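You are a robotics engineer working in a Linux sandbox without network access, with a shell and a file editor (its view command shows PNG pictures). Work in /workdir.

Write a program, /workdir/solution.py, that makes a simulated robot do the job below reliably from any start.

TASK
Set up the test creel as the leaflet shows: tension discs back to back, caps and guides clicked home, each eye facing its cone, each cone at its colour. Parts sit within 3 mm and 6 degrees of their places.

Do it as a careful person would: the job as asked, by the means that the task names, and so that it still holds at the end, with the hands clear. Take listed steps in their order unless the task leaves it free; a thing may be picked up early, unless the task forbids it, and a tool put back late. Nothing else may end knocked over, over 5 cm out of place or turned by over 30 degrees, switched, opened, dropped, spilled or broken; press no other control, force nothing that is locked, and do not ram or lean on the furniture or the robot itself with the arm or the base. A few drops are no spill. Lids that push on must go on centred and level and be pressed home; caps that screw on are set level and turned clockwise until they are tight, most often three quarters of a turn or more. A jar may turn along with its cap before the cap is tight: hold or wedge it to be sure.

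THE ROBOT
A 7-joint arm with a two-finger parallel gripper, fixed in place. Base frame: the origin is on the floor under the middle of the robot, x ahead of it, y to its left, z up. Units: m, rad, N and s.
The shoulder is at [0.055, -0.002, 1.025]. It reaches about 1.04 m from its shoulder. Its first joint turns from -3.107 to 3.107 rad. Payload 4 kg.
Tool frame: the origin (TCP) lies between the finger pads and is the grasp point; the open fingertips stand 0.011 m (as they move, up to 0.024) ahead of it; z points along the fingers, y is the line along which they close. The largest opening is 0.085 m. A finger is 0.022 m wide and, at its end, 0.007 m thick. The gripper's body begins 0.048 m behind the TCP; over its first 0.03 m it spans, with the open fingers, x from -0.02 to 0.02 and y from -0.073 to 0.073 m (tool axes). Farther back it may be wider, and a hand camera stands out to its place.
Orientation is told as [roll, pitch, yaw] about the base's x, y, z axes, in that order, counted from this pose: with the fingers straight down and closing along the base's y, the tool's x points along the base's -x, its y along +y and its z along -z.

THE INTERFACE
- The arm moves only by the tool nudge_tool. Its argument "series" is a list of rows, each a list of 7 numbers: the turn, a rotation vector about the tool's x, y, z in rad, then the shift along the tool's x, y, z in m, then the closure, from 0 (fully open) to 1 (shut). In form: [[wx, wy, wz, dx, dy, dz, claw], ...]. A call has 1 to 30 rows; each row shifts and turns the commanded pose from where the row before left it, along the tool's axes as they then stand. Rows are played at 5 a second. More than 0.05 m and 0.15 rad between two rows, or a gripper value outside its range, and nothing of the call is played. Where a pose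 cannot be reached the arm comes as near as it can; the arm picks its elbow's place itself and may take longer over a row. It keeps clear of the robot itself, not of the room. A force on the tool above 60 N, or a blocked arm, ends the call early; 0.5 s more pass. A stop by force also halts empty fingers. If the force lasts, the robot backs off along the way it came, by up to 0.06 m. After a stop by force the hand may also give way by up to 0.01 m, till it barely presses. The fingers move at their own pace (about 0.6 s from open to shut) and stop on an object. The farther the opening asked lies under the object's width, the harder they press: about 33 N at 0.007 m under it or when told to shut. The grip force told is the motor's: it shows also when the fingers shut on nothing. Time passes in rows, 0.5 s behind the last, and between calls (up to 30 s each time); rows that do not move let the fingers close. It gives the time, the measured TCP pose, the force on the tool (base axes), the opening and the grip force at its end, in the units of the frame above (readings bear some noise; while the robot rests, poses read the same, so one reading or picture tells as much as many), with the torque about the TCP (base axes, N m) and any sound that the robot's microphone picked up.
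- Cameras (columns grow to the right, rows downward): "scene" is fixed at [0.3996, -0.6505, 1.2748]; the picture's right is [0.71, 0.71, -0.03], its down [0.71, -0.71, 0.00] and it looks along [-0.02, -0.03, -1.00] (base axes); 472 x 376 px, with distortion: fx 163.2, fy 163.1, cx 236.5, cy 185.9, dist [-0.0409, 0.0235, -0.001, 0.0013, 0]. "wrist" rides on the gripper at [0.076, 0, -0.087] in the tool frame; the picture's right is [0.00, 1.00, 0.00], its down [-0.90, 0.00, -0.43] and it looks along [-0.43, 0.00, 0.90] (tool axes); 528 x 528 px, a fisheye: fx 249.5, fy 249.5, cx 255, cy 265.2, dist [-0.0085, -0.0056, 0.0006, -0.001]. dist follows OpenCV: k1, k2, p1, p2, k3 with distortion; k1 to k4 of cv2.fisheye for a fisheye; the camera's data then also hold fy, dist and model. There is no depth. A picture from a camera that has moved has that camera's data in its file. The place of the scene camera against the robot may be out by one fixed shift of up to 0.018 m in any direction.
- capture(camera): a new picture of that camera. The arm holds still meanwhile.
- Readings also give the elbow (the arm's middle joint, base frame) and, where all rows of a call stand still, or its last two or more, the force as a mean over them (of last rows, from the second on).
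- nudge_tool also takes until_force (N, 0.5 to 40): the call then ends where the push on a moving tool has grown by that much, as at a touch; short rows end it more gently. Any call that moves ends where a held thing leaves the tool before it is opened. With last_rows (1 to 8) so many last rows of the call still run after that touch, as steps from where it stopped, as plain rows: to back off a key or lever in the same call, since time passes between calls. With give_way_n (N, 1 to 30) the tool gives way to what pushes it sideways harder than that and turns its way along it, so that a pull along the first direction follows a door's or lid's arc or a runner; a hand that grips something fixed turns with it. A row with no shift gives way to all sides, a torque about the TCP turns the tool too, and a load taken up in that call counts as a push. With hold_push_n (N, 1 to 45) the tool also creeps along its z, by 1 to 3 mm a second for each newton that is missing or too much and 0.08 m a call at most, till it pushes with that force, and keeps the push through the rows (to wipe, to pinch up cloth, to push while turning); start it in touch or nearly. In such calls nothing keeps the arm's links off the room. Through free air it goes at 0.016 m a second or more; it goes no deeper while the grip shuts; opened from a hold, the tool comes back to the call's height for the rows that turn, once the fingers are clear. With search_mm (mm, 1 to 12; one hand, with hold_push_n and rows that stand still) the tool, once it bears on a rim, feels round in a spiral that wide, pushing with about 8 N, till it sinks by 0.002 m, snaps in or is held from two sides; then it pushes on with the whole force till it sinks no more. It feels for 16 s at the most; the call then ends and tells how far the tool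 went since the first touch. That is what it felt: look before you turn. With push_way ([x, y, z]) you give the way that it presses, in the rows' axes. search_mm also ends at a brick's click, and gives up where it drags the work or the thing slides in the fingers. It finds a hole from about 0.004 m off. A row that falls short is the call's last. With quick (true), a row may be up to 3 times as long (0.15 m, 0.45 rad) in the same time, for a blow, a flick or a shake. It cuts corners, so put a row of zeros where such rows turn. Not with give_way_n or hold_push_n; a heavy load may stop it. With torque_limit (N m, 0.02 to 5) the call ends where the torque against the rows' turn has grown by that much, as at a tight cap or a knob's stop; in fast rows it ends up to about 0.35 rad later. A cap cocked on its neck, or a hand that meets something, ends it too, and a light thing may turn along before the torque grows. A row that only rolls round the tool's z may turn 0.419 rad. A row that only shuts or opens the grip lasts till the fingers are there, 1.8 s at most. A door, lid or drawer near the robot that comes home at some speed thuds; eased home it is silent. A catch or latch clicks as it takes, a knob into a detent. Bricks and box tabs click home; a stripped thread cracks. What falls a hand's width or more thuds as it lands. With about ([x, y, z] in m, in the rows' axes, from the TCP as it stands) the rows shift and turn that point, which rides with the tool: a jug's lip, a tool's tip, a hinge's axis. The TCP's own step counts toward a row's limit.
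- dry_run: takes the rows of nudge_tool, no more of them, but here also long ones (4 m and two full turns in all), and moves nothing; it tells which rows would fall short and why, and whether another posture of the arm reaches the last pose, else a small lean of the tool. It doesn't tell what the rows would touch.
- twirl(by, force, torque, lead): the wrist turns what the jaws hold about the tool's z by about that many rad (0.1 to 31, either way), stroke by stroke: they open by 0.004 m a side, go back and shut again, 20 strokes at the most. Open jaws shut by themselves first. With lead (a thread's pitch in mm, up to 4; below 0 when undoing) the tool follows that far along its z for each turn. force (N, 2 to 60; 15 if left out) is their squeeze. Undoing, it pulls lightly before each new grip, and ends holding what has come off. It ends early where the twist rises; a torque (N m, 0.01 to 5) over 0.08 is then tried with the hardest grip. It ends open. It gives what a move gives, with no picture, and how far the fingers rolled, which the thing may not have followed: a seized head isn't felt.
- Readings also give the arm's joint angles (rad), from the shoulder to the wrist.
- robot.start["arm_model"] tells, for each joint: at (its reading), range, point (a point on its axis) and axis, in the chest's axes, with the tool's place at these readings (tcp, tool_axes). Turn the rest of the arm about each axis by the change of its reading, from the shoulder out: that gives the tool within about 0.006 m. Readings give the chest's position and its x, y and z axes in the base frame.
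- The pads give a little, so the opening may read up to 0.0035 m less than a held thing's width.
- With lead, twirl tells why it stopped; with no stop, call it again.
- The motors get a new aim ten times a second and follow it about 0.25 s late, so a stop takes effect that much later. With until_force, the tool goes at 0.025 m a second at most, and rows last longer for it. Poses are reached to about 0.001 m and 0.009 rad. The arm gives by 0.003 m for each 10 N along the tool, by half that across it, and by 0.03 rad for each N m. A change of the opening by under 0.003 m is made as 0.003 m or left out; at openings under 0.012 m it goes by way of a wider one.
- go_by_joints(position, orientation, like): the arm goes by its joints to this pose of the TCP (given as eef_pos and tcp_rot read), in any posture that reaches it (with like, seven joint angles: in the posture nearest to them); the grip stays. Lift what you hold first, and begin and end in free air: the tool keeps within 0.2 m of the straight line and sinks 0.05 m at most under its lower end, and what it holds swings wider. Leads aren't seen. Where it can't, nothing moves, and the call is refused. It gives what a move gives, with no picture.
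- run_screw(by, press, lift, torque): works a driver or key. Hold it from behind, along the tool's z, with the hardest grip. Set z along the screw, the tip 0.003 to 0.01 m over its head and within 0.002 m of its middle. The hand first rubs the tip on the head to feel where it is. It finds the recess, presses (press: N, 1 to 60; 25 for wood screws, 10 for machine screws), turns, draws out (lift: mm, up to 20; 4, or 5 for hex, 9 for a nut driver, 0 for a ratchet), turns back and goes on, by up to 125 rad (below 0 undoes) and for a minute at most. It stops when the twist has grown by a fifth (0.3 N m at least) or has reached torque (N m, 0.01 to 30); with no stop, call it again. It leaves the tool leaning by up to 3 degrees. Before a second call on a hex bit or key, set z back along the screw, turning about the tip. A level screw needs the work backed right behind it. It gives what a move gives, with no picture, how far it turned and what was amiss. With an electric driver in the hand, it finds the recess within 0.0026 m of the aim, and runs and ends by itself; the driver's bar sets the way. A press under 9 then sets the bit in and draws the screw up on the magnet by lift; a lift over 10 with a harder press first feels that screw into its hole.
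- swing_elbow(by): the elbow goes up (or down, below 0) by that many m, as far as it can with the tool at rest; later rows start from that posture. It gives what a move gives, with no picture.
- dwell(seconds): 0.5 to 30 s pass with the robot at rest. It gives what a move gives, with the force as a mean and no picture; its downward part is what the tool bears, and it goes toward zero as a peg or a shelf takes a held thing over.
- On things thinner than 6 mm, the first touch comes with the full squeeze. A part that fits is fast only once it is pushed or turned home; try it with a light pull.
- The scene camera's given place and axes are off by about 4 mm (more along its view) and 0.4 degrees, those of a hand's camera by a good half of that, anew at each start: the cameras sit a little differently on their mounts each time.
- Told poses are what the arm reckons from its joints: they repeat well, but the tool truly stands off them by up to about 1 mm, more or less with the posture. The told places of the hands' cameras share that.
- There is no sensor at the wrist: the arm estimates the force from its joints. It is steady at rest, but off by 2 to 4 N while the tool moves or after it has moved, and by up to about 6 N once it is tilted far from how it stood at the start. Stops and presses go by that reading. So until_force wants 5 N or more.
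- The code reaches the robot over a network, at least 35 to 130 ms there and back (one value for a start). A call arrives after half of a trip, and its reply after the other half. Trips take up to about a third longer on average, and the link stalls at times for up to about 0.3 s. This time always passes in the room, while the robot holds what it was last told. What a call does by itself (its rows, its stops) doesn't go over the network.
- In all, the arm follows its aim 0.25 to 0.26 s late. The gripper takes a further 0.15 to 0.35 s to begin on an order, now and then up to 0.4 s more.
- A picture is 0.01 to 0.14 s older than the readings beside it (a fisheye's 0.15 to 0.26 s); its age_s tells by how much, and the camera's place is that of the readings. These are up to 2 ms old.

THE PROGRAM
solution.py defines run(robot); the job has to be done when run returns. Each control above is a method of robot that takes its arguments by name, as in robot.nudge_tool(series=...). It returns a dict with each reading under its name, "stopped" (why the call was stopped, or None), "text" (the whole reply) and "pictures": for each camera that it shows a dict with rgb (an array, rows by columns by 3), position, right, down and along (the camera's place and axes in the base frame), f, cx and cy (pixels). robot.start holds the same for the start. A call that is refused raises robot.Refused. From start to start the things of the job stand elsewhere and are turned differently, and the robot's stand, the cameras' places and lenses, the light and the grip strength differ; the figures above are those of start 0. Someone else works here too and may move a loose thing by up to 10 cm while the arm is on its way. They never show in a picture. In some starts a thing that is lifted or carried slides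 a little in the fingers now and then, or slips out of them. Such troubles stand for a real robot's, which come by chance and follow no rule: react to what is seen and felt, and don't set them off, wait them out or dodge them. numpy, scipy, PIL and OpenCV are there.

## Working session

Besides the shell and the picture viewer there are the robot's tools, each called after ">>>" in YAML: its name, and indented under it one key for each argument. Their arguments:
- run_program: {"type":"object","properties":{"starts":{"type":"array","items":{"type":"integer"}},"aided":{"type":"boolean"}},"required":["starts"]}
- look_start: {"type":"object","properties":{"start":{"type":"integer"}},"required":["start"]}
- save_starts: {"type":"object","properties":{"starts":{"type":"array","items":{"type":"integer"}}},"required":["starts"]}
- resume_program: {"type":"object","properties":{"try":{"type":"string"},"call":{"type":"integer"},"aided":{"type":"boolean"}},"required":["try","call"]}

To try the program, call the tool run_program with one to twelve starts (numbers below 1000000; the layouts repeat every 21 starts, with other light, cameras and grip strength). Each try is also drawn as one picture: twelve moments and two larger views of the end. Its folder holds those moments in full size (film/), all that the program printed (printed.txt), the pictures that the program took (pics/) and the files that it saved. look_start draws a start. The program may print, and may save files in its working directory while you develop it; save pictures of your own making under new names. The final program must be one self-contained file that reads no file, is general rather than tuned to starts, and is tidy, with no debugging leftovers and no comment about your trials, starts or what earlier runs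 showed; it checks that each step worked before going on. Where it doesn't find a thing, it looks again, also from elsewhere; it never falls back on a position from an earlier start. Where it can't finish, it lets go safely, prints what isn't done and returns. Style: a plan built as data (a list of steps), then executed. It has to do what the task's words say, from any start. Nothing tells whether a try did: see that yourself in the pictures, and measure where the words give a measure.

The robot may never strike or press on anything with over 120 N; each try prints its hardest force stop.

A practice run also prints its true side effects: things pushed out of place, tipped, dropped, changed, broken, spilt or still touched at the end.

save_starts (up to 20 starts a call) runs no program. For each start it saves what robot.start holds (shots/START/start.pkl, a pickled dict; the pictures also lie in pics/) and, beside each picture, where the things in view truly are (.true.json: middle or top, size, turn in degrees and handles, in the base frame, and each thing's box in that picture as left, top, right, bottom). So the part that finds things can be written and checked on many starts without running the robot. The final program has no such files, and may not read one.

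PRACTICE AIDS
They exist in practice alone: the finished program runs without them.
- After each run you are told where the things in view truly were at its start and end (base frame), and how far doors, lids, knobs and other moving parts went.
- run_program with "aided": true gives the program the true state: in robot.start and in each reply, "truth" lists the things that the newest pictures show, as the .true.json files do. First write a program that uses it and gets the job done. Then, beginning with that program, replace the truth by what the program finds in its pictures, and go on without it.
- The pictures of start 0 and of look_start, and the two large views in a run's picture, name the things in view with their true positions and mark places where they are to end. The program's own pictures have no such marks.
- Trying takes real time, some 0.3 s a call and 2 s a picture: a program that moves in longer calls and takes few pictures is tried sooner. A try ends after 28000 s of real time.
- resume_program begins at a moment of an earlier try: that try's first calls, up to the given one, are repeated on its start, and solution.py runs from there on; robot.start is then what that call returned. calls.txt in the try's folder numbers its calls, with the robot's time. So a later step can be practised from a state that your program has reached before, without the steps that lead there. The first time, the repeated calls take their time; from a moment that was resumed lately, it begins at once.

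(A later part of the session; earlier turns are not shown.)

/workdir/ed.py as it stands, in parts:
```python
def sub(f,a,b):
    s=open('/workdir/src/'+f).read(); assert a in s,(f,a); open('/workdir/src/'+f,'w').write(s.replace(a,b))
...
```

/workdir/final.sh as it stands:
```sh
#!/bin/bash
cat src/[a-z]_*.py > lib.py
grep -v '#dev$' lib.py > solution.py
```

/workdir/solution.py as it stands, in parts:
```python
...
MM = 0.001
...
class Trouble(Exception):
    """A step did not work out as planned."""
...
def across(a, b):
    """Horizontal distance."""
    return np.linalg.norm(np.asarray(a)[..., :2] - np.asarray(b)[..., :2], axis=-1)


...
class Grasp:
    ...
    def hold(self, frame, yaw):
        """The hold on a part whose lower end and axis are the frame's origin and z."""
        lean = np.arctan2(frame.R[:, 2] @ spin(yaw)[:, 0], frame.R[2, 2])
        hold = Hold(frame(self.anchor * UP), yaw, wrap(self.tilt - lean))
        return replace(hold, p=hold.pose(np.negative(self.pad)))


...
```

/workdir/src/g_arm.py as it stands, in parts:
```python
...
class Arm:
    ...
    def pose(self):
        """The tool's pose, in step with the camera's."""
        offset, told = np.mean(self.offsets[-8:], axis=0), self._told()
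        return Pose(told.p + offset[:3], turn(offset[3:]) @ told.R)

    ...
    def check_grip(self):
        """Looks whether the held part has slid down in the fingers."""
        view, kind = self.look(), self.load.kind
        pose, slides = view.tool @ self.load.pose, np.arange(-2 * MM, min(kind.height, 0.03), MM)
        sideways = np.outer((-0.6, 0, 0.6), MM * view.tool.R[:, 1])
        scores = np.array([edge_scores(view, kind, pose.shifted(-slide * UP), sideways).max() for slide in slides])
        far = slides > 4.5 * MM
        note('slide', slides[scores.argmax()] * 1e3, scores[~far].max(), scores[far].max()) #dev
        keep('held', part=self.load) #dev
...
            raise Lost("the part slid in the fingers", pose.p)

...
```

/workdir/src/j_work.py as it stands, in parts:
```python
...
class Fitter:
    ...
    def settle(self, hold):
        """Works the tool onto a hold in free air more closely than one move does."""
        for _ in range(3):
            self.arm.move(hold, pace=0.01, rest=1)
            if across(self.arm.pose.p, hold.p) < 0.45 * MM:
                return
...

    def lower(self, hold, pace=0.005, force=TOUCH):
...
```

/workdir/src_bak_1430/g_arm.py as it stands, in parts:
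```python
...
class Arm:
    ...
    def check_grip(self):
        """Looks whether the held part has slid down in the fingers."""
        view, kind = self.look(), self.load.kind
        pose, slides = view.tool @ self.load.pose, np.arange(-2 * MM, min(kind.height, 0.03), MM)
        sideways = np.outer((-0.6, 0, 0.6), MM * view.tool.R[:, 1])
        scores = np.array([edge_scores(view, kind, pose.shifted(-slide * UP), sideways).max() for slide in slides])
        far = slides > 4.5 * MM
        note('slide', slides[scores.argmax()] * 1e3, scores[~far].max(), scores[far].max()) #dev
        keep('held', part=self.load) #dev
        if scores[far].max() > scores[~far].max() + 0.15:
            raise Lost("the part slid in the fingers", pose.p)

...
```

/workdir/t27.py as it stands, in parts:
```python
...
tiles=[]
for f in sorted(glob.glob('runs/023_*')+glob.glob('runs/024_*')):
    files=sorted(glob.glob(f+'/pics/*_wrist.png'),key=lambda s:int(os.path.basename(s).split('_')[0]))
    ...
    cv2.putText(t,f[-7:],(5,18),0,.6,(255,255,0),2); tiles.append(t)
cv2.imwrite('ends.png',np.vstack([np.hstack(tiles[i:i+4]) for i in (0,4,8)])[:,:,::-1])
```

View /workdir/held.png

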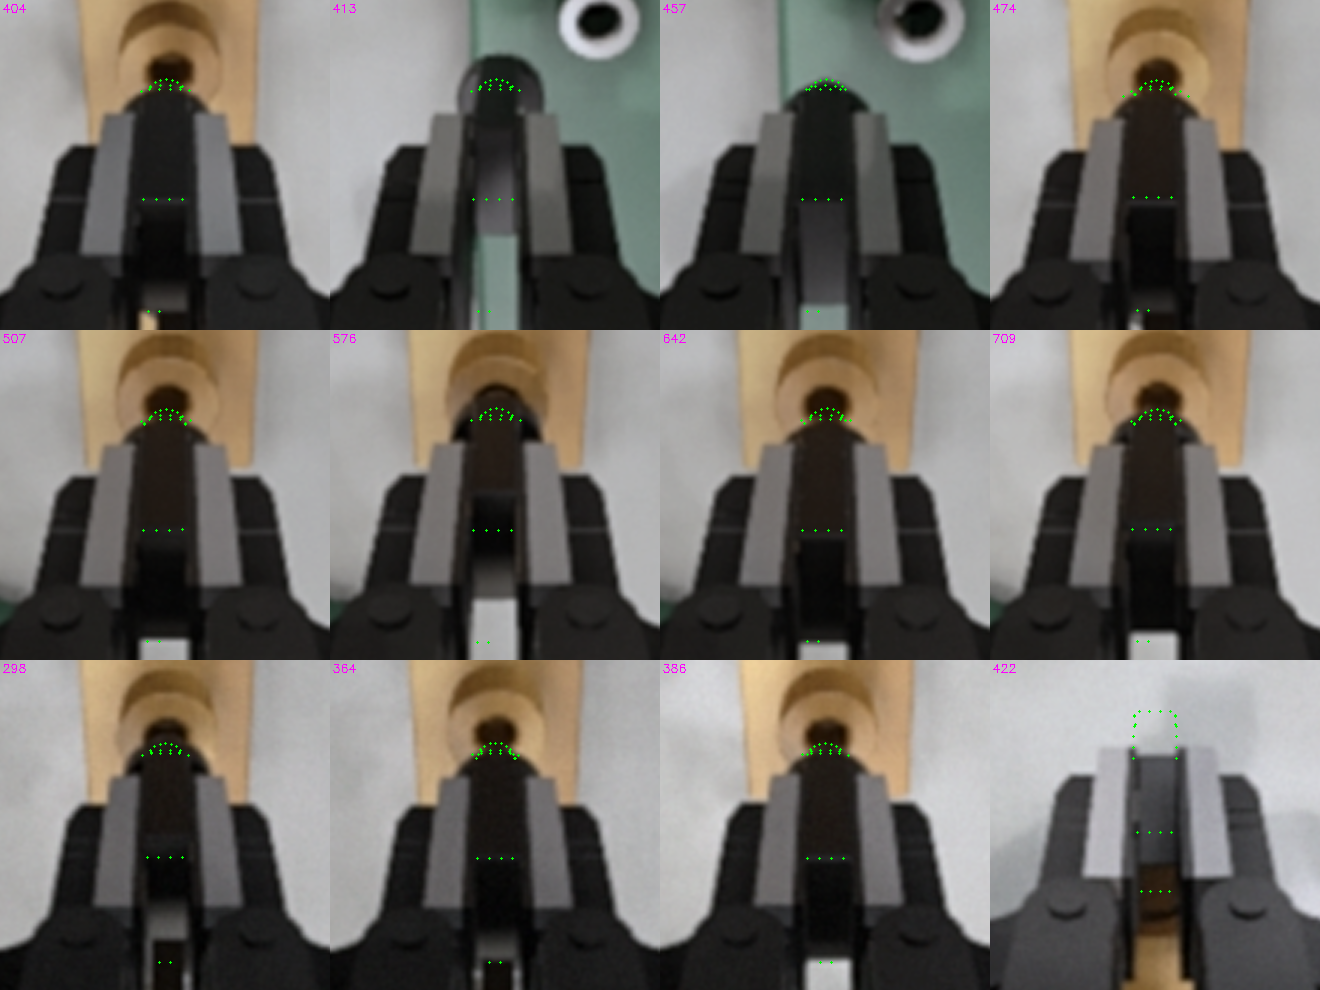

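```bash
cd /workdir && cat runs/01[5-9]_*/notes.txt runs/02*/notes.txt | awk '$2=="thread"{print $3}' | sort -n | awk '{a[NR]=$1} END{print NR, a[int(NR/2)], a[NR-5],a[NR-4],a[NR-3],a[NR-2],a[NR-1],a[NR]}'; cat runs/02*/notes.txt | awk '$2=="slide" && $5>$4+0.1{printf "%s/%s ",$4,$5}'; python - <<'EOF'
from ed import *
sub('g_arm.py','if scores[far].max() > scores[~far].max() + 0.15:','if scores[far].max() > max(scores[~far].max() + 0.15, 0.33):')
sub('j_work.py','''            if across(self.arm.pose.p, hold.p) < 0.45 * MM:
                break
''','''            if across(self.arm.pose.p, hold.p) < 0.45 * MM:
                return
        if across(self.arm.pose.p, hold.p) > 5 * MM:
            raise Trouble("something holds the hand off its place")
''')
EOF
./final.sh; python lint.py | grep -v '^unread'; grep -n "note(\|keep(\|open(\|truth\|#dev\|\.info" solution.py; python -c "import solution"; md5sum solution.py
```

```text
361 0.39 1.04 1.10 1.18 1.28 1.30 8.72
0.09/0.56 0.20/0.54 0.09/0.52 0.36/0.75 0.04/0.76 0.10/0.70 0.15/0.56 0.43/0.60 0.30/0.56 0.00/0.56 0.22/0.43 -0.05/0.55 0.01/0.48 0.19/0.40 0.28/0.47 -0.03/0.40 0.08/0.24 0.07/0.54 0.02/0.25 unused ['__call__', '__matmul__']
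2015 lines
c5ed92f708aae5a4622b88ac9ff4930c  solution.py
```

>>> run_program:
  starts: [55,50,39,40,41,43]

```text
start 55: the program ran to its end; ended at 908 s after 518 calls; force stops 0; side effects: none; picture: runs/026_start55/film.png
truly, at the start (base frame, m): tension disc middle [0.588, -0.032, 0.744], turned -130.0 degrees; tension disc middle [0.636, -0.082, 0.744], turned 12.0 degrees; tension weight middle [0.506, -0.241, 0.748], turned -46.0 degrees; pink sample cone middle [0.312, -0.763, 0.792], turned -143.0 degrees; tension disc middle [0.53, -0.127, 0.744], turned -117.0 degrees; tension disc middle [0.585, -0.34, 0.744], turned -144.0 degrees; tension weight middle [0.491, -0.499, 0.748], turned -96.0 degrees; teal sample cone middle [0.1, -0.711, 0.792], turned 40.0 degrees; tension disc middle [0.423, -0.199, 0.744], turned -142.0 degrees; tension disc middle [0.553, -0.204, 0.744], turned -124.0 degrees; tension weight middle [0.564, -0.504, 0.748], turned 144.0 degrees; yellow sample cone middle [0.447, -0.546, 0.792], turned 130.0 degrees; post cap middle [0.247, -0.481, 0.748], turned -158.0 degrees; eye guide middle [0.184, -0.527, 0.774], turned -112.0 degrees; post cap middle [0.131, -0.466, 0.748], turned -106.0 degrees; eye guide middle [0.162, -0.583, 0.774], turned -112.0 degrees
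truly, at the end (base frame, m): tension disc middle [0.398, -0.399, 0.767], turned -176.0 degrees; tension disc middle [0.469, -0.328, 0.776], turned -19.0 degrees; tension weight middle [0.469, -0.328, 0.781], turned -123.0 degrees; pink sample cone middle [0.522, -0.38, 0.806], turned -122.0 degrees; tension disc middle [0.469, -0.328, 0.767], turned -141.0 degrees; tension disc middle [0.328, -0.469, 0.776], turned 118.0 degrees; tension weight middle [0.327, -0.469, 0.781], turned -92.0 degrees; teal sample cone middle [0.451, -0.451, 0.806], turned 68.0 degrees; tension disc middle [0.398, -0.399, 0.776], turned -148.0 degrees; tension weight middle [0.398, -0.399, 0.781], turned 135.0 degrees; yellow sample cone middle [0.38, -0.522, 0.806], turned 125.0 degrees; post cap middle [0.327, -0.469, 0.811], turned -136.0 degrees; eye guide middle [0.428, -0.286, 0.78], turned -135.0 degrees; post cap middle [0.469, -0.327, 0.811], turned -72.0 degrees; eye guide middle [0.286, -0.428, 0.78], turned -136.0 degrees; post cap middle [0.398, -0.398, 0.811], turned -158.0 degrees
middle upper disc: the tension disc no longer lies as it did
middle guide: the part slipped out of the fingers
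right guide: the eye does not face its cone yet
The creel is set up.

start 50: the program ran to its end; ended at 675 s after 384 calls; force stops 0; side effects: none; picture: runs/026_start50/film.png
truly, at the start (base frame, m): tension disc middle [0.677, -0.039, 0.744], turned -135.0 degrees; tension disc middle [0.704, -0.202, 0.744], turned -117.0 degrees; tension weight middle [0.59, 0.015, 0.748], turned -86.0 degrees; pink sample cone middle [0.389, -0.755, 0.792], turned -115.0 degrees; tension disc middle [0.739, -0.145, 0.744], turned -121.0 degrees; tension disc middle [0.615, -0.105, 0.744], turned 89.0 degrees; tension weight middle [0.879, -0.301, 0.748], turned -34.0 degrees; teal sample cone middle [0.14, -0.68, 0.792], turned 40.0 degrees; tension disc middle [0.558, -0.164, 0.744], turned -167.0 degrees; tension disc middle [0.605, -0.273, 0.744], turned -147.0 degrees; tension weight middle [0.669, -0.361, 0.748], turned -93.0 degrees; yellow sample cone middle [0.364, -0.655, 0.792], turned -58.0 degrees; post cap middle [0.23, -0.433, 0.748], turned 75.0 degrees; eye guide middle [0.296, -0.546, 0.774], turned -137.0 degrees; eye guide middle [0.252, -0.586, 0.774], turned -137.0 degrees; eye guide middle [0.208, -0.627, 0.774], turned -137.0 degrees
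truly, at the end (base frame, m): tension disc middle [0.54, -0.328, 0.767], turned -165.0 degrees; tension disc middle [0.539, -0.327, 0.776], turned -134.0 degrees; tension weight middle [0.54, -0.328, 0.781], turned -111.0 degrees; pink sample cone middle [0.592, -0.38, 0.806], turned -104.0 degrees; tension disc middle [0.469, -0.399, 0.776], turned 56.0 degrees; tension weight middle [0.398, -0.469, 0.781], turned -66.0 degrees; teal sample cone middle [0.522, -0.45, 0.806], turned 59.0 degrees; tension disc middle [0.469, -0.399, 0.767], turned 168.0 degrees; tension disc middle [0.398, -0.469, 0.776], turned 125.0 degrees; tension weight middle [0.469, -0.398, 0.781], turned -152.0 degrees; yellow sample cone middle [0.45, -0.522, 0.806], turned -46.0 degrees; post cap middle [0.539, -0.328, 0.811], turned 111.0 degrees; eye guide middle [0.498, -0.286, 0.78], turned -135.0 degrees; post cap middle [0.398, -0.469, 0.811], turned 161.0 degrees; eye guide middle [0.428, -0.357, 0.78], turned -135.0 degrees; post cap middle [0.469, -0.398, 0.811], turned 135.0 degrees
The creel is set up.

start 39: the program ran to its end; ended at 666 s after 375 calls; force stops 0; side effects: none; picture: runs/026_start39/film.png
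truly, at the start (base frame, m): tension disc middle [0.527, -0.101, 0.744], turned -104.0 degrees; tension disc middle [0.633, -0.059, 0.744], turned -165.0 degrees; tension weight middle [0.574, -0.204, 0.748], turned 66.0 degrees; pink sample cone middle [0.361, -0.557, 0.792], turned -158.0 degrees; tension disc middle [0.697, -0.112, 0.744], turned -117.0 degrees; tension disc middle [0.743, -0.25, 0.744], turned -137.0 degrees; tension weight middle [0.477, -0.236, 0.748], turned -96.0 degrees; teal sample cone middle [0.276, -0.666, 0.792], turned 97.0 degrees; tension disc middle [0.653, -0.153, 0.744], turned -145.0 degrees; tension disc middle [0.679, -0.318, 0.744], turned -136.0 degrees; tension weight middle [0.738, -0.065, 0.748], turned 79.0 degrees; yellow sample cone middle [0.39, -0.638, 0.792], turned 138.0 degrees; post cap middle [0.322, -0.34, 0.748], turned 52.0 degrees; eye guide middle [0.269, -0.54, 0.774], turned -151.0 degrees; post cap middle [0.274, -0.433, 0.748], turned 48.0 degrees; eye guide middle [0.217, -0.569, 0.774], turned -151.0 degrees
truly, at the end (base frame, m): tension disc middle [0.54, -0.327, 0.767], turned -126.0 degrees; tension disc middle [0.54, -0.328, 0.776], turned 167.0 degrees; tension weight middle [0.469, -0.399, 0.781], turned 42.0 degrees; pink sample cone middle [0.593, -0.38, 0.806], turned -143.0 degrees; tension disc middle [0.398, -0.469, 0.776], turned 159.0 degrees; tension weight middle [0.398, -0.468, 0.781], turned -106.0 degrees; teal sample cone middle [0.522, -0.451, 0.806], turned 105.0 degrees; tension disc middle [0.469, -0.399, 0.767], turned -174.0 degrees; tension disc middle [0.468, -0.398, 0.776], turned -153.0 degrees; tension weight middle [0.54, -0.327, 0.781], turned 47.0 degrees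; yellow sample cone middle [0.45, -0.522, 0.806], turned 147.0 degrees; post cap middle [0.539, -0.328, 0.811], turned 74.0 degrees; eye guide middle [0.498, -0.286, 0.78], turned -135.0 degrees; post cap middle [0.469, -0.398, 0.811], turned 48.0 degrees; eye guide middle [0.357, -0.428, 0.78], turned -135.0 degrees; post cap middle [0.398, -0.469, 0.811], turned 125.0 degrees
The creel is set up.

start 40: the program ran to its end; ended at 1414 s after 784 calls; force stops 0; side effects: none; picture: runs/026_start40/film.png
truly, at the start (base frame, m): tension disc middle [0.67, -0.028, 0.744], turned -155.0 degrees; tension disc middle [0.716, -0.223, 0.744], turned -135.0 degrees; tension weight middle [0.66, 0.035, 0.748], turned 62.0 degrees; pink sample cone middle [0.348, -0.667, 0.792], turned -70.0 degrees; tension disc middle [0.564, -0.067, 0.744], turned -137.0 degrees; tension disc middle [0.688, -0.104, 0.744], turned -101.0 degrees; teal sample cone middle [0.237, -0.697, 0.792], turned -11.0 degrees; tension disc middle [0.615, -0.125, 0.744], turned -139.0 degrees; tension disc middle [0.681, -0.285, 0.744], turned 138.0 degrees; tension weight middle [0.7, -0.341, 0.748], turned -129.0 degrees; yellow sample cone middle [0.476, -0.585, 0.792], turned -155.0 degrees; post cap middle [0.282, -0.295, 0.748], turned 104.0 degrees; eye guide middle [0.336, -0.508, 0.774], turned -132.0 degrees; post cap middle [0.32, -0.361, 0.748], turned -96.0 degrees; eye guide middle [0.296, -0.552, 0.774], turned -132.0 degrees; post cap middle [0.22, -0.539, 0.748], turned 21.0 degrees
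truly, at the end (base frame, m): tension disc middle [0.504, -0.363, 0.767], turned 168.0 degrees; tension weight middle [0.575, -0.292, 0.781], turned 30.0 degrees; pink sample cone middle [0.627, -0.344, 0.806], turned -3.0 degrees; tension disc middle [0.434, -0.433, 0.776], turned -155.0 degrees; tension disc middle [0.575, -0.292, 0.776], turned -121.0 degrees; tension weight middle [0.504, -0.362, 0.781], turned -111.0 degrees; teal sample cone middle [0.557, -0.415, 0.806], turned 6.0 degrees; tension disc middle [0.575, -0.293, 0.767], turned -165.0 degrees; tension disc middle [0.504, -0.363, 0.776], turned 50.0 degrees; tension weight middle [0.433, -0.433, 0.781], turned -158.0 degrees; yellow sample cone middle [0.486, -0.487, 0.806], turned -150.0 degrees; post cap middle [0.575, -0.292, 0.811], turned 117.0 degrees; eye guide middle [0.534, -0.251, 0.78], turned -135.0 degrees; post cap middle [0.504, -0.363, 0.812], turned -75.0 degrees; eye guide middle [0.463, -0.322, 0.78], turned -135.0 degrees; post cap middle [0.433, -0.434, 0.811], turned 24.0 degrees
left lower disc: the part slipped out of the fingers
middle upper disc: the part slipped out of the fingers
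right upper disc: the fingers did not close on the part
right upper disc: the tension disc no longer lies as it did
right upper disc: the fingers did not close on the part
left weight: the part slipped out of the fingers
The creel is set up.

start 41: the program ran to its end; ended at 732 s after 419 calls; force stops 0; side effects: none; picture: runs/026_start41/film.png
truly, at the start (base frame, m): tension disc middle [0.584, -0.158, 0.744], turned -134.0 degrees; tension disc middle [0.521, -0.177, 0.744], turned -166.0 degrees; tension weight middle [0.433, -0.308, 0.748], turned -125.0 degrees; pink sample cone middle [0.323, -0.849, 0.792], turned -160.0 degrees; tension disc middle [0.661, -0.217, 0.744], turned -119.0 degrees; tension disc middle [0.679, -0.306, 0.744], turned -121.0 degrees; tension weight middle [0.608, -0.394, 0.748], turned -5.0 degrees; teal sample cone middle [0.134, -0.837, 0.792], turned 164.0 degrees; tension disc middle [0.502, -0.286, 0.744], turned -158.0 degrees; tension disc middle [0.557, -0.354, 0.744], turned 85.0 degrees; tension weight middle [0.407, -0.371, 0.748], turned 111.0 degrees; yellow sample cone middle [0.356, -0.754, 0.792], turned -178.0 degrees; post cap middle [0.25, -0.566, 0.748], turned -49.0 degrees; eye guide middle [0.218, -0.626, 0.774], turned -113.0 degrees; post cap middle [0.185, -0.488, 0.748], turned -155.0 degrees; eye guide middle [0.195, -0.681, 0.774], turned -113.0 degrees
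truly, at the end (base frame, m): tension disc middle [0.505, -0.434, 0.767], turned -163.0 degrees; tension disc middle [0.505, -0.433, 0.776], turned 170.0 degrees; tension weight middle [0.434, -0.504, 0.781], turned -117.0 degrees; pink sample cone middle [0.557, -0.485, 0.806], turned -132.0 degrees; tension disc middle [0.433, -0.504, 0.767], turned -153.0 degrees; tension disc middle [0.433, -0.504, 0.776], turned -148.0 degrees; tension weight middle [0.362, -0.575, 0.781], turned -83.0 degrees; teal sample cone middle [0.486, -0.556, 0.806], turned -163.0 degrees; tension disc middle [0.363, -0.575, 0.776], turned 19.0 degrees; tension weight middle [0.504, -0.434, 0.781], turned 112.0 degrees; yellow sample cone middle [0.415, -0.628, 0.806], turned -169.0 degrees; post cap middle [0.363, -0.575, 0.811], turned 30.0 degrees; eye guide middle [0.463, -0.393, 0.78], turned -135.0 degrees; post cap middle [0.504, -0.434, 0.811], turned -122.0 degrees; eye guide middle [0.392, -0.463, 0.78], turned -136.0 degrees; post cap middle [0.433, -0.504, 0.811], turned 67.0 degrees
right weight: the tension weight no longer lies as it did
The creel is set up.

start 43: the program ran to its end; ended at 721 s after 421 calls; force stops 0; side effects: none; picture: runs/026_start43/film.png
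truly, at the start (base frame, m): tension disc middle [0.585, -0.035, 0.744], turned -127.0 degrees; tension disc middle [0.663, -0.274, 0.744], turned -8.0 degrees; tension weight middle [0.732, -0.231, 0.748], turned -156.0 degrees; pink sample cone middle [0.347, -0.765, 0.792], turned -153.0 degrees; tension disc middle [0.653, -0.143, 0.744], turned -139.0 degrees; tension disc middle [0.58, -0.16, 0.744], turned -161.0 degrees; tension weight middle [0.548, -0.078, 0.748], turned -124.0 degrees; teal sample cone middle [0.106, -0.757, 0.792], turned 137.0 degrees; tension disc middle [0.472, -0.154, 0.744], turned -124.0 degrees; tension disc middle [0.41, -0.265, 0.744], turned -164.0 degrees; tension weight middle [0.297, -0.424, 0.748], turned 25.0 degrees; yellow sample cone middle [0.398, -0.693, 0.792], turned 124.0 degrees; post cap middle [0.098, -0.526, 0.748], turned -84.0 degrees; eye guide middle [0.258, -0.597, 0.774], turned -136.0 degrees; post cap middle [0.176, -0.503, 0.748], turned 126.0 degrees; eye guide middle [0.215, -0.639, 0.774], turned -136.0 degrees
truly, at the end (base frame, m): tension disc middle [0.362, -0.504, 0.776], turned -52.0 degrees; tension weight middle [0.433, -0.433, 0.781], turned 168.0 degrees; pink sample cone middle [0.556, -0.416, 0.806], turned -133.0 degrees; tension disc middle [0.505, -0.363, 0.767], turned -163.0 degrees; tension disc middle [0.433, -0.434, 0.776], turned 177.0 degrees; tension weight middle [0.505, -0.363, 0.781], turned -150.0 degrees; teal sample cone middle [0.486, -0.486, 0.806], turned 165.0 degrees; tension disc middle [0.504, -0.363, 0.776], turned -159.0 degrees; tension weight middle [0.363, -0.504, 0.781], turned 13.0 degrees; yellow sample cone middle [0.415, -0.556, 0.806], turned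 140.0 degrees; post cap middle [0.433, -0.434, 0.811], turned -47.0 degrees; eye guide middle [0.463, -0.322, 0.78], turned -136.0 degrees; post cap middle [0.504, -0.363, 0.811], turned 164.0 degrees; eye guide middle [0.392, -0.393, 0.78], turned -135.0 degrees; post cap middle [0.363, -0.504, 0.811], turned -168.0 degrees; eye guide middle [0.322, -0.463, 0.78], turned -136.0 degrees
left upper disc: the tension disc no longer lies as it did
The creel is set up.
```

>>> run_program:
  starts: [42,44,45,46,47,48]

```text
start 42: the program ran to its end; ended at 735 s after 418 calls; force stops 0; side effects: none; picture: runs/027_start42/film.png
truly, at the start (base frame, m): tension disc middle [0.649, -0.127, 0.744], turned -124.0 degrees; tension disc middle [0.75, -0.273, 0.744], turned -154.0 degrees; tension weight middle [0.44, -0.236, 0.748], turned -168.0 degrees; pink sample cone middle [0.287, -0.615, 0.792], turned -34.0 degrees; tension disc middle [0.579, -0.138, 0.744], turned -124.0 degrees; tension disc middle [0.599, -0.23, 0.744], turned 33.0 degrees; tension weight middle [0.648, -0.058, 0.748], turned -58.0 degrees; teal sample cone middle [0.333, -0.769, 0.792], turned 169.0 degrees; tension disc middle [0.528, -0.279, 0.744], turned -165.0 degrees; tension disc middle [0.391, -0.31, 0.744], turned -19.0 degrees; tension weight middle [0.485, -0.19, 0.748], turned -97.0 degrees; yellow sample cone middle [0.394, -0.697, 0.792], turned 135.0 degrees; post cap middle [0.143, -0.496, 0.748], turned -50.0 degrees; eye guide middle [0.252, -0.463, 0.774], turned -118.0 degrees; post cap middle [0.109, -0.665, 0.748], turned -179.0 degrees; eye guide middle [0.223, -0.516, 0.774], turned -118.0 degrees
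truly, at the end (base frame, m): tension disc middle [0.399, -0.539, 0.776], turned 170.0 degrees; tension weight middle [0.398, -0.539, 0.781], turned 160.0 degrees; pink sample cone middle [0.593, -0.451, 0.806], turned -24.0 degrees; tension disc middle [0.54, -0.398, 0.767], turned -149.0 degrees; tension disc middle [0.54, -0.398, 0.776], turned 17.0 degrees; tension weight middle [0.54, -0.398, 0.781], turned -91.0 degrees; teal sample cone middle [0.521, -0.522, 0.806], turned -169.0 degrees; tension disc middle [0.469, -0.469, 0.776], turned -36.0 degrees; tension weight middle [0.469, -0.469, 0.781], turned -121.0 degrees; yellow sample cone middle [0.451, -0.591, 0.806], turned 154.0 degrees; post cap middle [0.469, -0.469, 0.811], turned -42.0 degrees; eye guide middle [0.428, -0.428, 0.78], turned -135.0 degrees; post cap middle [0.539, -0.398, 0.811], turned -134.0 degrees; eye guide middle [0.498, -0.357, 0.78], turned -135.0 degrees; post cap middle [0.398, -0.54, 0.811], turned 158.0 degrees; eye guide middle [0.357, -0.499, 0.78], turned -135.0 degrees
The creel is set up.

start 44: the program ran to its end; ended at 788 s after 437 calls; force stops 0; side effects: none; picture: runs/027_start44/film.png
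truly, at the start (base frame, m): tension disc middle [0.566, -0.052, 0.744], turned -115.0 degrees; tension disc middle [0.741, -0.172, 0.744], turned -103.0 degrees; tension weight middle [0.458, -0.067, 0.748], turned -157.0 degrees; pink sample cone middle [0.248, -0.695, 0.792], turned 80.0 degrees; tension disc middle [0.534, -0.111, 0.744], turned -134.0 degrees; tension disc middle [0.613, -0.156, 0.744], turned -122.0 degrees; tension weight middle [0.516, -0.028, 0.748], turned -3.0 degrees; teal sample cone middle [0.263, -0.835, 0.792], turned 146.0 degrees; tension disc middle [0.471, -0.139, 0.744], turned -100.0 degrees; tension disc middle [0.425, -0.21, 0.744], turned 60.0 degrees; tension weight middle [0.367, -0.169, 0.748], turned 119.0 degrees; yellow sample cone middle [0.277, -0.596, 0.792], turned 130.0 degrees; post cap middle [0.178, -0.391, 0.748], turned 153.0 degrees; eye guide middle [0.208, -0.568, 0.774], turned -154.0 degrees; post cap middle [0.112, -0.415, 0.748], turned 105.0 degrees; eye guide middle [0.155, -0.594, 0.774], turned -154.0 degrees
truly, at the end (base frame, m): tension disc middle [0.469, -0.327, 0.767], turned -138.0 degrees; tension disc middle [0.327, -0.469, 0.776], turned -139.0 degrees; tension weight middle [0.328, -0.469, 0.781], turned 157.0 degrees; pink sample cone middle [0.522, -0.38, 0.806], turned 92.0 degrees; tension disc middle [0.469, -0.328, 0.776], turned -144.0 degrees; tension weight middle [0.399, -0.399, 0.781], turned -89.0 degrees; teal sample cone middle [0.451, -0.45, 0.806], turned 170.0 degrees; tension disc middle [0.398, -0.399, 0.776], turned 51.0 degrees; tension weight middle [0.469, -0.328, 0.781], turned 106.0 degrees; yellow sample cone middle [0.38, -0.522, 0.806], turned 142.0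 degrees; post cap middle [0.398, -0.398, 0.811], turned 167.0 degrees; eye guide middle [0.286, -0.428, 0.78], turned -135.0 degrees; post cap middle [0.469, -0.327, 0.811], turned 143.0 degrees; eye guide middle [0.428, -0.286, 0.78], turned -136.0 degrees; post cap middle [0.327, -0.469, 0.811], turned 95.0 degrees; eye guide middle [0.357, -0.357, 0.78], turned -135.0 degrees
left cap: the part slipped out of the fingers
The creel is set up.

start 45: the program ran to its end; ended at 681 s after 391 calls; force stops 0; side effects: none; picture: runs/027_start45/film.png
truly, at the start (base frame, m): tension disc middle [0.696, 0.028, 0.744], turned -158.0 degrees; tension disc middle [0.752, -0.164, 0.744], turned -99.0 degrees; tension weight middle [0.713, -0.273, 0.748], turned 168.0 degrees; pink sample cone middle [0.421, -0.574, 0.792], turned -114.0 degrees; tension disc middle [0.743, -0.02, 0.744], turned -159.0 degrees; tension disc middle [0.629, -0.086, 0.744], turned -147.0 degrees; tension weight middle [0.778, -0.26, 0.748], turned -138.0 degrees; teal sample cone middle [0.357, -0.729, 0.792], turned 89.0 degrees; tension disc middle [0.526, -0.096, 0.744], turned -145.0 degrees; tension disc middle [0.658, -0.202, 0.744], turned -2.0 degrees; tension weight middle [0.39, -0.188, 0.748], turned 47.0 degrees; yellow sample cone middle [0.521, -0.483, 0.792], turned 164.0 degrees; post cap middle [0.335, -0.218, 0.748], turned -142.0 degrees; eye guide middle [0.265, -0.386, 0.774], turned -122.0 degrees; post cap middle [0.23, -0.32, 0.748], turned -71.0 degrees; eye guide middle [0.233, -0.437, 0.774], turned -122.0 degrees
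truly, at the end (base frame, m): tension disc middle [0.575, -0.222, 0.767], turned -174.0 degrees; tension disc middle [0.503, -0.292, 0.776], turned -119.0 degrees; tension weight middle [0.505, -0.292, 0.781], turned 156.0 degrees; pink sample cone middle [0.626, -0.273, 0.806], turned -63.0 degrees; tension disc middle [0.505, -0.292, 0.767], turned 169.0 degrees; tension disc middle [0.575, -0.221, 0.776], turned -154.0 degrees; tension weight middle [0.433, -0.363, 0.781], turned -148.0 degrees; teal sample cone middle [0.557, -0.345, 0.806], turned 102.0 degrees; tension disc middle [0.434, -0.363, 0.776], turned -88.0 degrees; tension weight middle [0.575, -0.222, 0.781], turned 47.0 degrees; yellow sample cone middle [0.486, -0.415, 0.806], turned 166.0 degrees; post cap middle [0.504, -0.292, 0.811], turned -141.0 degrees; eye guide middle [0.463, -0.251, 0.78], turned -135.0 degrees; post cap middle [0.575, -0.221, 0.811], turned -30.0 degrees; eye guide middle [0.534, -0.18, 0.78], turned -134.0 degrees; post cap middle [0.433, -0.363, 0.811], turned -6.0 degrees
The creel is set up.

start 46: the program ran to its end; ended at 685 s after 382 calls; force stops 0; side effects: none; picture: runs/027_start46/film.png
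truly, at the start (base frame, m): tension disc middle [0.676, 0.036, 0.744], turned -157.0 degrees; tension disc middle [0.815, -0.102, 0.744], turned -27.0 degrees; tension weight middle [0.671, -0.294, 0.748], turned -130.0 degrees; pink sample cone middle [0.46, -0.682, 0.792], turned -105.0 degrees; tension disc middle [0.662, -0.038, 0.744], turned -162.0 degrees; tension disc middle [0.737, -0.215, 0.744], turned 83.0 degrees; tension weight middle [0.634, -0.244, 0.748], turned 156.0 degrees; teal sample cone middle [0.304, -0.692, 0.792], turned -27.0 degrees; tension disc middle [0.701, -0.13, 0.744], turned -170.0 degrees; tension disc middle [0.56, -0.105, 0.744], turned 134.0 degrees; tension weight middle [0.589, -0.031, 0.748], turned 75.0 degrees; yellow sample cone middle [0.407, -0.59, 0.792], turned 90.0 degrees; post cap middle [0.299, -0.441, 0.748], turned 169.0 degrees; eye guide middle [0.306, -0.526, 0.774], turned -136.0 degrees; post cap middle [0.218, -0.397, 0.748], turned -23.0 degrees; eye guide middle [0.262, -0.568, 0.774], turned -136.0 degrees
truly, at the end (base frame, m): tension disc middle [0.433, -0.433, 0.776], turned -69.0 degrees; tension weight middle [0.433, -0.434, 0.781], turned 131.0 degrees; pink sample cone middle [0.627, -0.345, 0.806], turned -96.0 degrees; tension disc middle [0.504, -0.363, 0.767], turned 162.0 degrees; tension disc middle [0.504, -0.362, 0.776], turned 62.0 degrees; tension weight middle [0.505, -0.363, 0.781], turned 69.0 degrees; teal sample cone middle [0.557, -0.415, 0.806], turned -16.0 degrees; tension disc middle [0.575, -0.293, 0.767], turned 162.0 degrees; tension disc middle [0.575, -0.293, 0.776], turned 107.0 degrees; tension weight middle [0.575, -0.292, 0.781], turned 43.0 degrees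; yellow sample cone middle [0.486, -0.486, 0.806], turned 100.0 degrees; post cap middle [0.504, -0.363, 0.811], turned -170.0 degrees; eye guide middle [0.534, -0.251, 0.78], turned -135.0 degrees; post cap middle [0.575, -0.292, 0.811], turned 7.0 degrees; eye guide middle [0.463, -0.322, 0.78], turned -135.0 degrees; post cap middle [0.433, -0.434, 0.811], turned -121.0 degrees
The creel is set up.

start 47: the program ran to its end; ended at 679 s after 385 calls; force stops 0; side effects: none; picture: runs/027_start47/film.png
truly, at the start (base frame, m): tension disc middle [0.698, -0.17, 0.744], turned -102.0 degrees; tension disc middle [0.727, -0.079, 0.744], turned 90.0 degrees; tension weight middle [0.569, -0.058, 0.748], turned 159.0 degrees; pink sample cone middle [0.289, -0.66, 0.792], turned -146.0 degrees; tension disc middle [0.529, -0.09, 0.744], turned -149.0 degrees; tension disc middle [0.649, -0.067, 0.744], turned 166.0 degrees; tension weight middle [0.601, -0.014, 0.748], turned -157.0 degrees; teal sample cone middle [0.493, -0.791, 0.792], turned 41.0 degrees; tension disc middle [0.572, -0.138, 0.744], turned -161.0 degrees; tension disc middle [0.616, -0.203, 0.744], turned 153.0 degrees; tension weight middle [0.71, -0.294, 0.748], turned 52.0 degrees; yellow sample cone middle [0.468, -0.689, 0.792], turned 140.0 degrees; post cap middle [0.294, -0.353, 0.748], turned 174.0 degrees; eye guide middle [0.325, -0.523, 0.774], turned -135.0 degrees; post cap middle [0.344, -0.598, 0.748], turned -157.0 degrees; eye guide middle [0.283, -0.566, 0.774], turned -135.0 degrees
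truly, at the end (base frame, m): tension disc middle [0.575, -0.292, 0.767], turned -126.0 degrees; tension disc middle [0.575, -0.292, 0.776], turned 59.0 degrees; tension weight middle [0.575, -0.292, 0.781], turned 137.0 degrees; pink sample cone middle [0.628, -0.345, 0.806], turned -76.0 degrees; tension disc middle [0.504, -0.363, 0.776], turned 143.0 degrees; tension weight middle [0.504, -0.363, 0.781], turned 157.0 degrees; teal sample cone middle [0.556, -0.416, 0.806], turned 53.0 degrees; tension disc middle [0.434, -0.434, 0.776], turned 83.0 degrees; tension weight middle [0.433, -0.433, 0.781], turned 51.0 degrees; yellow sample cone middle [0.486, -0.487, 0.806], turned 140.0 degrees; post cap middle [0.504, -0.363, 0.811], turned -169.0 degrees; eye guide middle [0.463, -0.322, 0.78], turned -135.0 degrees; post cap middle [0.433, -0.434, 0.811], turned -122.0 degrees; eye guide middle [0.534, -0.251, 0.78], turned -135.0 degrees; post cap middle [0.575, -0.292, 0.811], turned -63.0 degrees; eye guide middle [0.392, -0.393, 0.78], turned -136.0 degrees
The creel is set up.

start 48: the program ran to its end; ended at 747 s after 409 calls; force stops 0; side effects: none; picture: runs/027_start48/film.png
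truly, at the start (base frame, m): tension disc middle [0.686, 0.031, 0.744], turned -100.0 degrees; tension disc middle [0.752, -0.03, 0.744], turned 57.0 degrees; tension weight middle [0.758, -0.339, 0.748], turned 155.0 degrees; pink sample cone middle [0.457, -0.626, 0.792], turned -121.0 degrees; tension disc middle [0.692, -0.175, 0.744], turned -160.0 degrees; tension disc middle [0.809, -0.136, 0.744], turned -101.0 degrees; tension weight middle [0.541, -0.169, 0.748], turned 31.0 degrees; teal sample cone middle [0.334, -0.603, 0.792], turned -177.0 degrees; tension disc middle [0.69, -0.079, 0.744], turned -158.0 degrees; tension disc middle [0.585, -0.108, 0.744], turned 179.0 degrees; tension weight middle [0.602, -0.012, 0.748], turned 46.0 degrees; yellow sample cone middle [0.418, -0.548, 0.792], turned 137.0 degrees; post cap middle [0.366, -0.29, 0.748], turned -156.0 degrees; eye guide middle [0.368, -0.454, 0.774], turned -135.0 degrees; post cap middle [0.203, -0.48, 0.748], turned -78.0 degrees; eye guide middle [0.325, -0.496, 0.774], turned -135.0 degrees
truly, at the end (base frame, m): tension disc middle [0.539, -0.327, 0.767], turned -134.0 degrees; tension disc middle [0.61, -0.257, 0.776], turned 24.0 degrees; tension weight middle [0.469, -0.398, 0.781], turned 132.0 degrees; pink sample cone middle [0.663, -0.309, 0.806], turned -61.0 degrees; tension disc middle [0.469, -0.398, 0.776], turned -135.0 degrees; tension weight middle [0.539, -0.328, 0.781], turned 41.0 degrees; teal sample cone middle [0.593, -0.38, 0.806], turned -117.0 degrees; tension disc middle [0.611, -0.257, 0.767], turned 175.0 degrees; tension disc middle [0.54, -0.327, 0.776], turned 156.0 degrees; tension weight middle [0.61, -0.257, 0.781], turned 20.0 degrees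; yellow sample cone middle [0.522, -0.451, 0.806], turned 150.0 degrees; post cap middle [0.54, -0.327, 0.811], turned -144.0 degrees; eye guide middle [0.499, -0.286, 0.78], turned -135.0 degrees; post cap middle [0.61, -0.257, 0.811], turned -28.0 degrees; eye guide middle [0.569, -0.216, 0.78], turned -135.0 degrees; post cap middle [0.469, -0.398, 0.811], turned 66.0 degrees
middle lower disc: the tension disc no longer lies as it did
The creel is set up.
```

```bash
cd /workdir; md5sum solution.py runs/027_start48/solution.py; sed -i "s/runs\/023_/runs\/026_/; s/runs\/024_/runs\/027_/; s/ends.png/ends2.png/" t27.py && python t27.py; cat runs/026_*/printed.txt runs/027_*/printed.txt | cut -d: -f2 | sort | uniq -c; grep -n "#" solution.py | cut -d'#' -f2- | grep -v '^ ---' | tr '\n' ';' | cut -c1-2500
```

```text
c5ed92f708aae5a4622b88ac9ff4930c  solution.py
c5ed92f708aae5a4622b88ac9ff4930c  runs/027_start48/solution.py
start39 0.1mm z+0.2 +1.1° s0.55 | 0.3mm z+0.2 -0.7° s0.65 | 0.4mm z+0.3 -0.3° s0.60
start40 0.5mm z+0.1 +0.6° s0.55 | 0.2mm z+0.0 -0.4° s0.64 | 0.0mm z+0.1 -0.6° s0.60
start41 0.4mm z+0.3 +0.7° s0.52 | 0.4mm z+0.2 -0.3° s0.63 | 0.5mm z+0.4 +0.3° s0.54
start43 0.6mm z-0.3 +0.1° s0.51 | 0.5mm z-0.3 -0.2° s0.64 | 0.5mm z-0.2 -1.7° s0.51
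start50 0.2mm z+0.6 +0.0° s0.54 | 0.2mm z+0.4 -0.6° s0.65 | 0.3mm z+0.5 +0.3° s0.63
start55 0.5mm z-0.3 +0.4° s0.57 | 0.5mm z-0.1 -0.2° s0.58 | 0.2mm z+0.4 -2.8° s0.54
start42 0.1mm z-0.4 +0.8° s0.52 | 0.4mm z+0.0 -0.8° s0.61 | 0.4mm z-0.3 -0.1° s0.60
start44 0.3mm z+0.0 -0.4° s0.52 | 0.3mm z+0.4 -0.5° s0.63 | 0.5mm z+0.6 -0.0° s0.59
start45 0.2mm z+0.3 +1.5° s0.55 | 0.1mm z-0.3 -0.3° s0.59 | 0.3mm z-0.3 -0.7° s0.61
start46 0.1mm z+0.1 -0.2° s0.54 | 0.2mm z-0.2 +0.4° s0.66 | 0.2mm z+0.3 -0.6° s0.59
start47 0.3mm z+0.2 -0.0° s0.51 | 0.0mm z-0.0 +0.1° s0.63 | 0.1mm z+0.3 -0.7° s0.60
start48 0.2mm z+0.3 +0.6° s0.52 | 0.2mm z-0.1 +0.2° s0.58 | 0.1mm z-0.1 -0.2° s0.56
      1  the eye does not face its cone yet
      2  the fingers did not close on the part
      5  the part slipped out of the fingers
      4  the tension disc no longer lies as it did
      1  the tension weight no longer lies as it did
     12 The creel is set up.
 only seeds the search; the height is then measured on the creel; The creel, from the middle of its top: x along the rows, y toward the guide sockets, z up.; left, middle, right; Hue (middle and half range, in degrees) and least saturation, after white balance.; where it was last, if that is known; from the TCP back to the wrist's centre; from the shoulder, with the elbow still a little bent; palm; body and wrist; camera; sensor head; px; blur widens all white marks alike; corners (radius, height) of the section that is turned about its axis; a flat plate on top of that: bottom, top, half width, half thickness; the ring on both faces of the plate: height, radius; smaller patches are mismatches; from close by and from several sides; set down where it has nothing to lean on; a slight lean is unlikely; in one call; the part in the fingers, posed in the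 tool frame; between the told places of the tool and of its camera; the commanded pose, from which the next row counts; height over the creel where the part's lower end meets its post, peg or socket; and where that end comes to rest; how far from the creel things are looked for; places where parts have lain, and so known to be on the bench; the open fingers are this much wider than the part, as room allows; The grips for each kind, the best first: how high over its lower end the fingertips come when it stands, the point; of its axis that they take when it lies, and its width there.; the point this far up the part's axis; lies here in the tool frame; of the hand, with the part upright; the fingers may move on the way; over the bench: clear of a cone on its peg; awkwardness; the fingers let go this far above the end; a guide topples if stood on its pin; a likeness from afar that needs no closer look; a part that slips from this low over the bench does not bounce away; N; of the arm, for each newton; places where a part did not show from just above; found there again from all sides, so it is only hidden from here;
```

View /workdir/ends2.png

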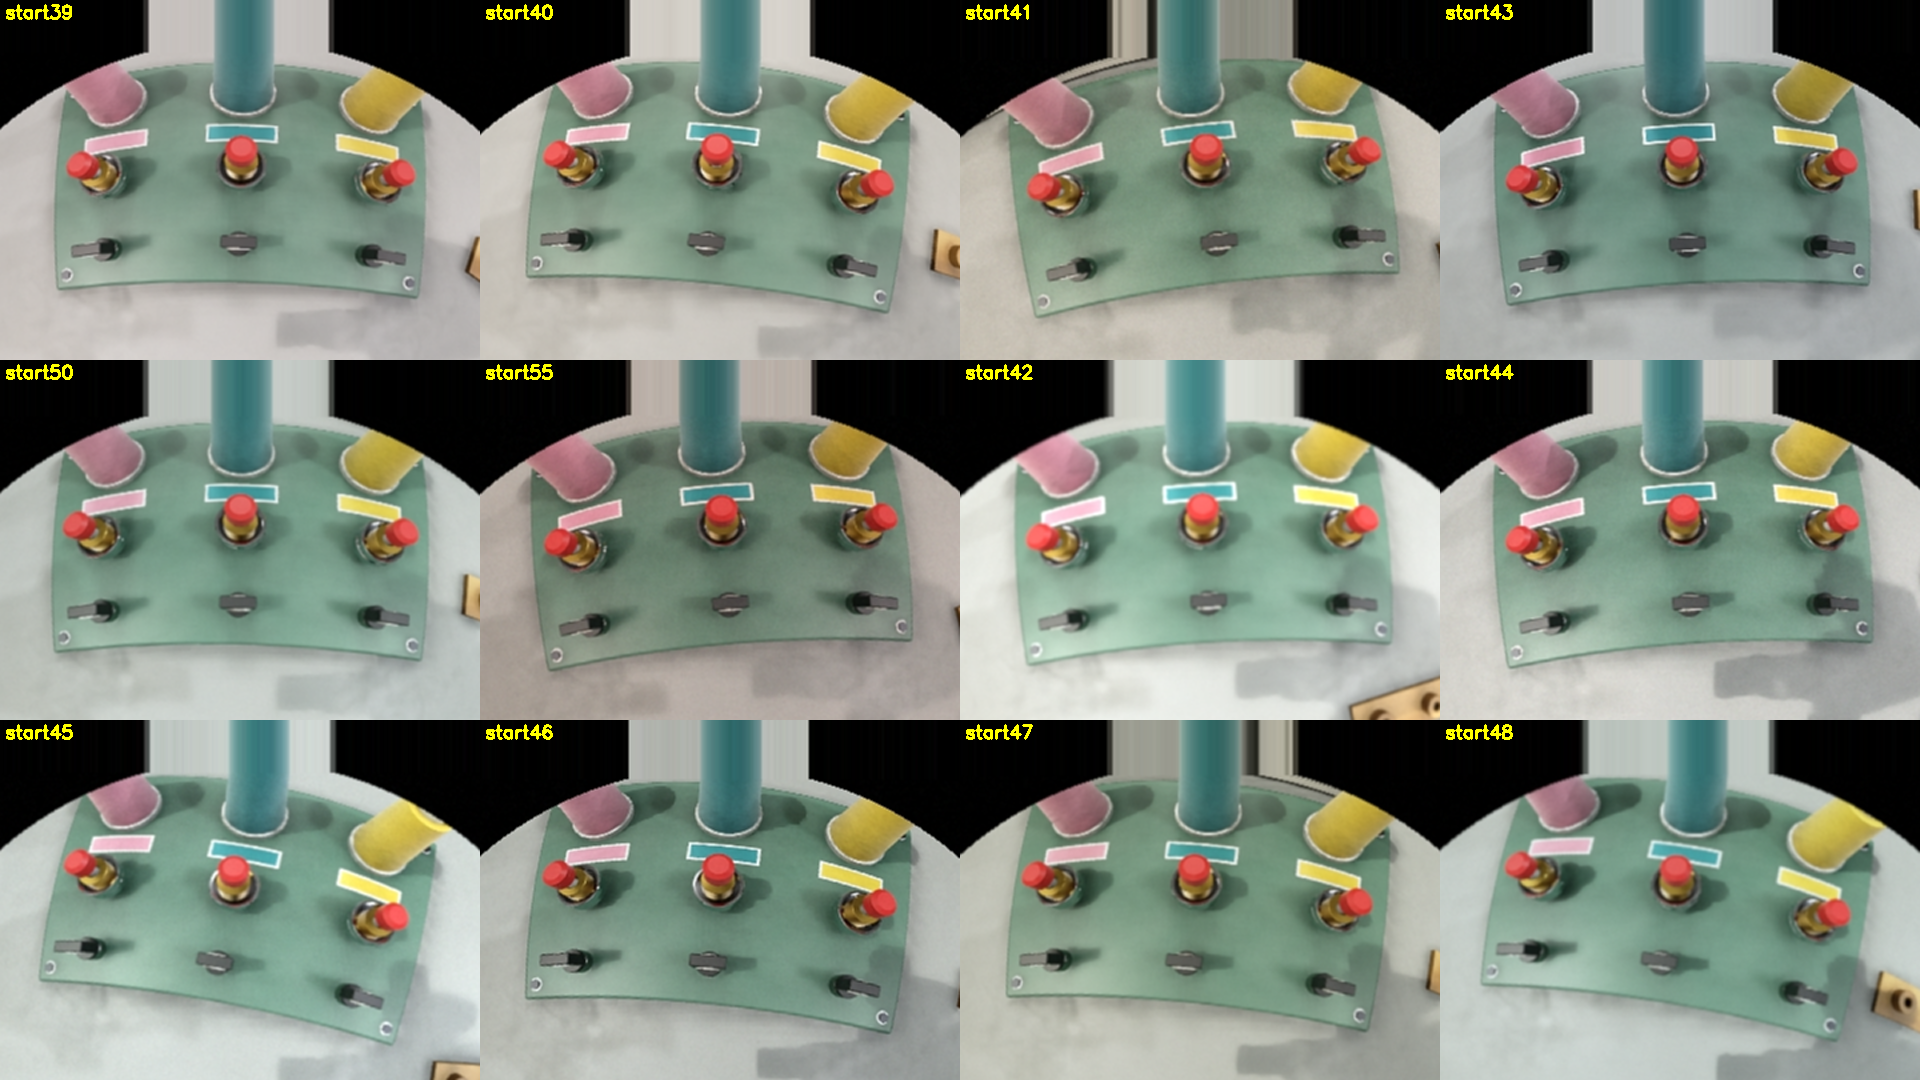

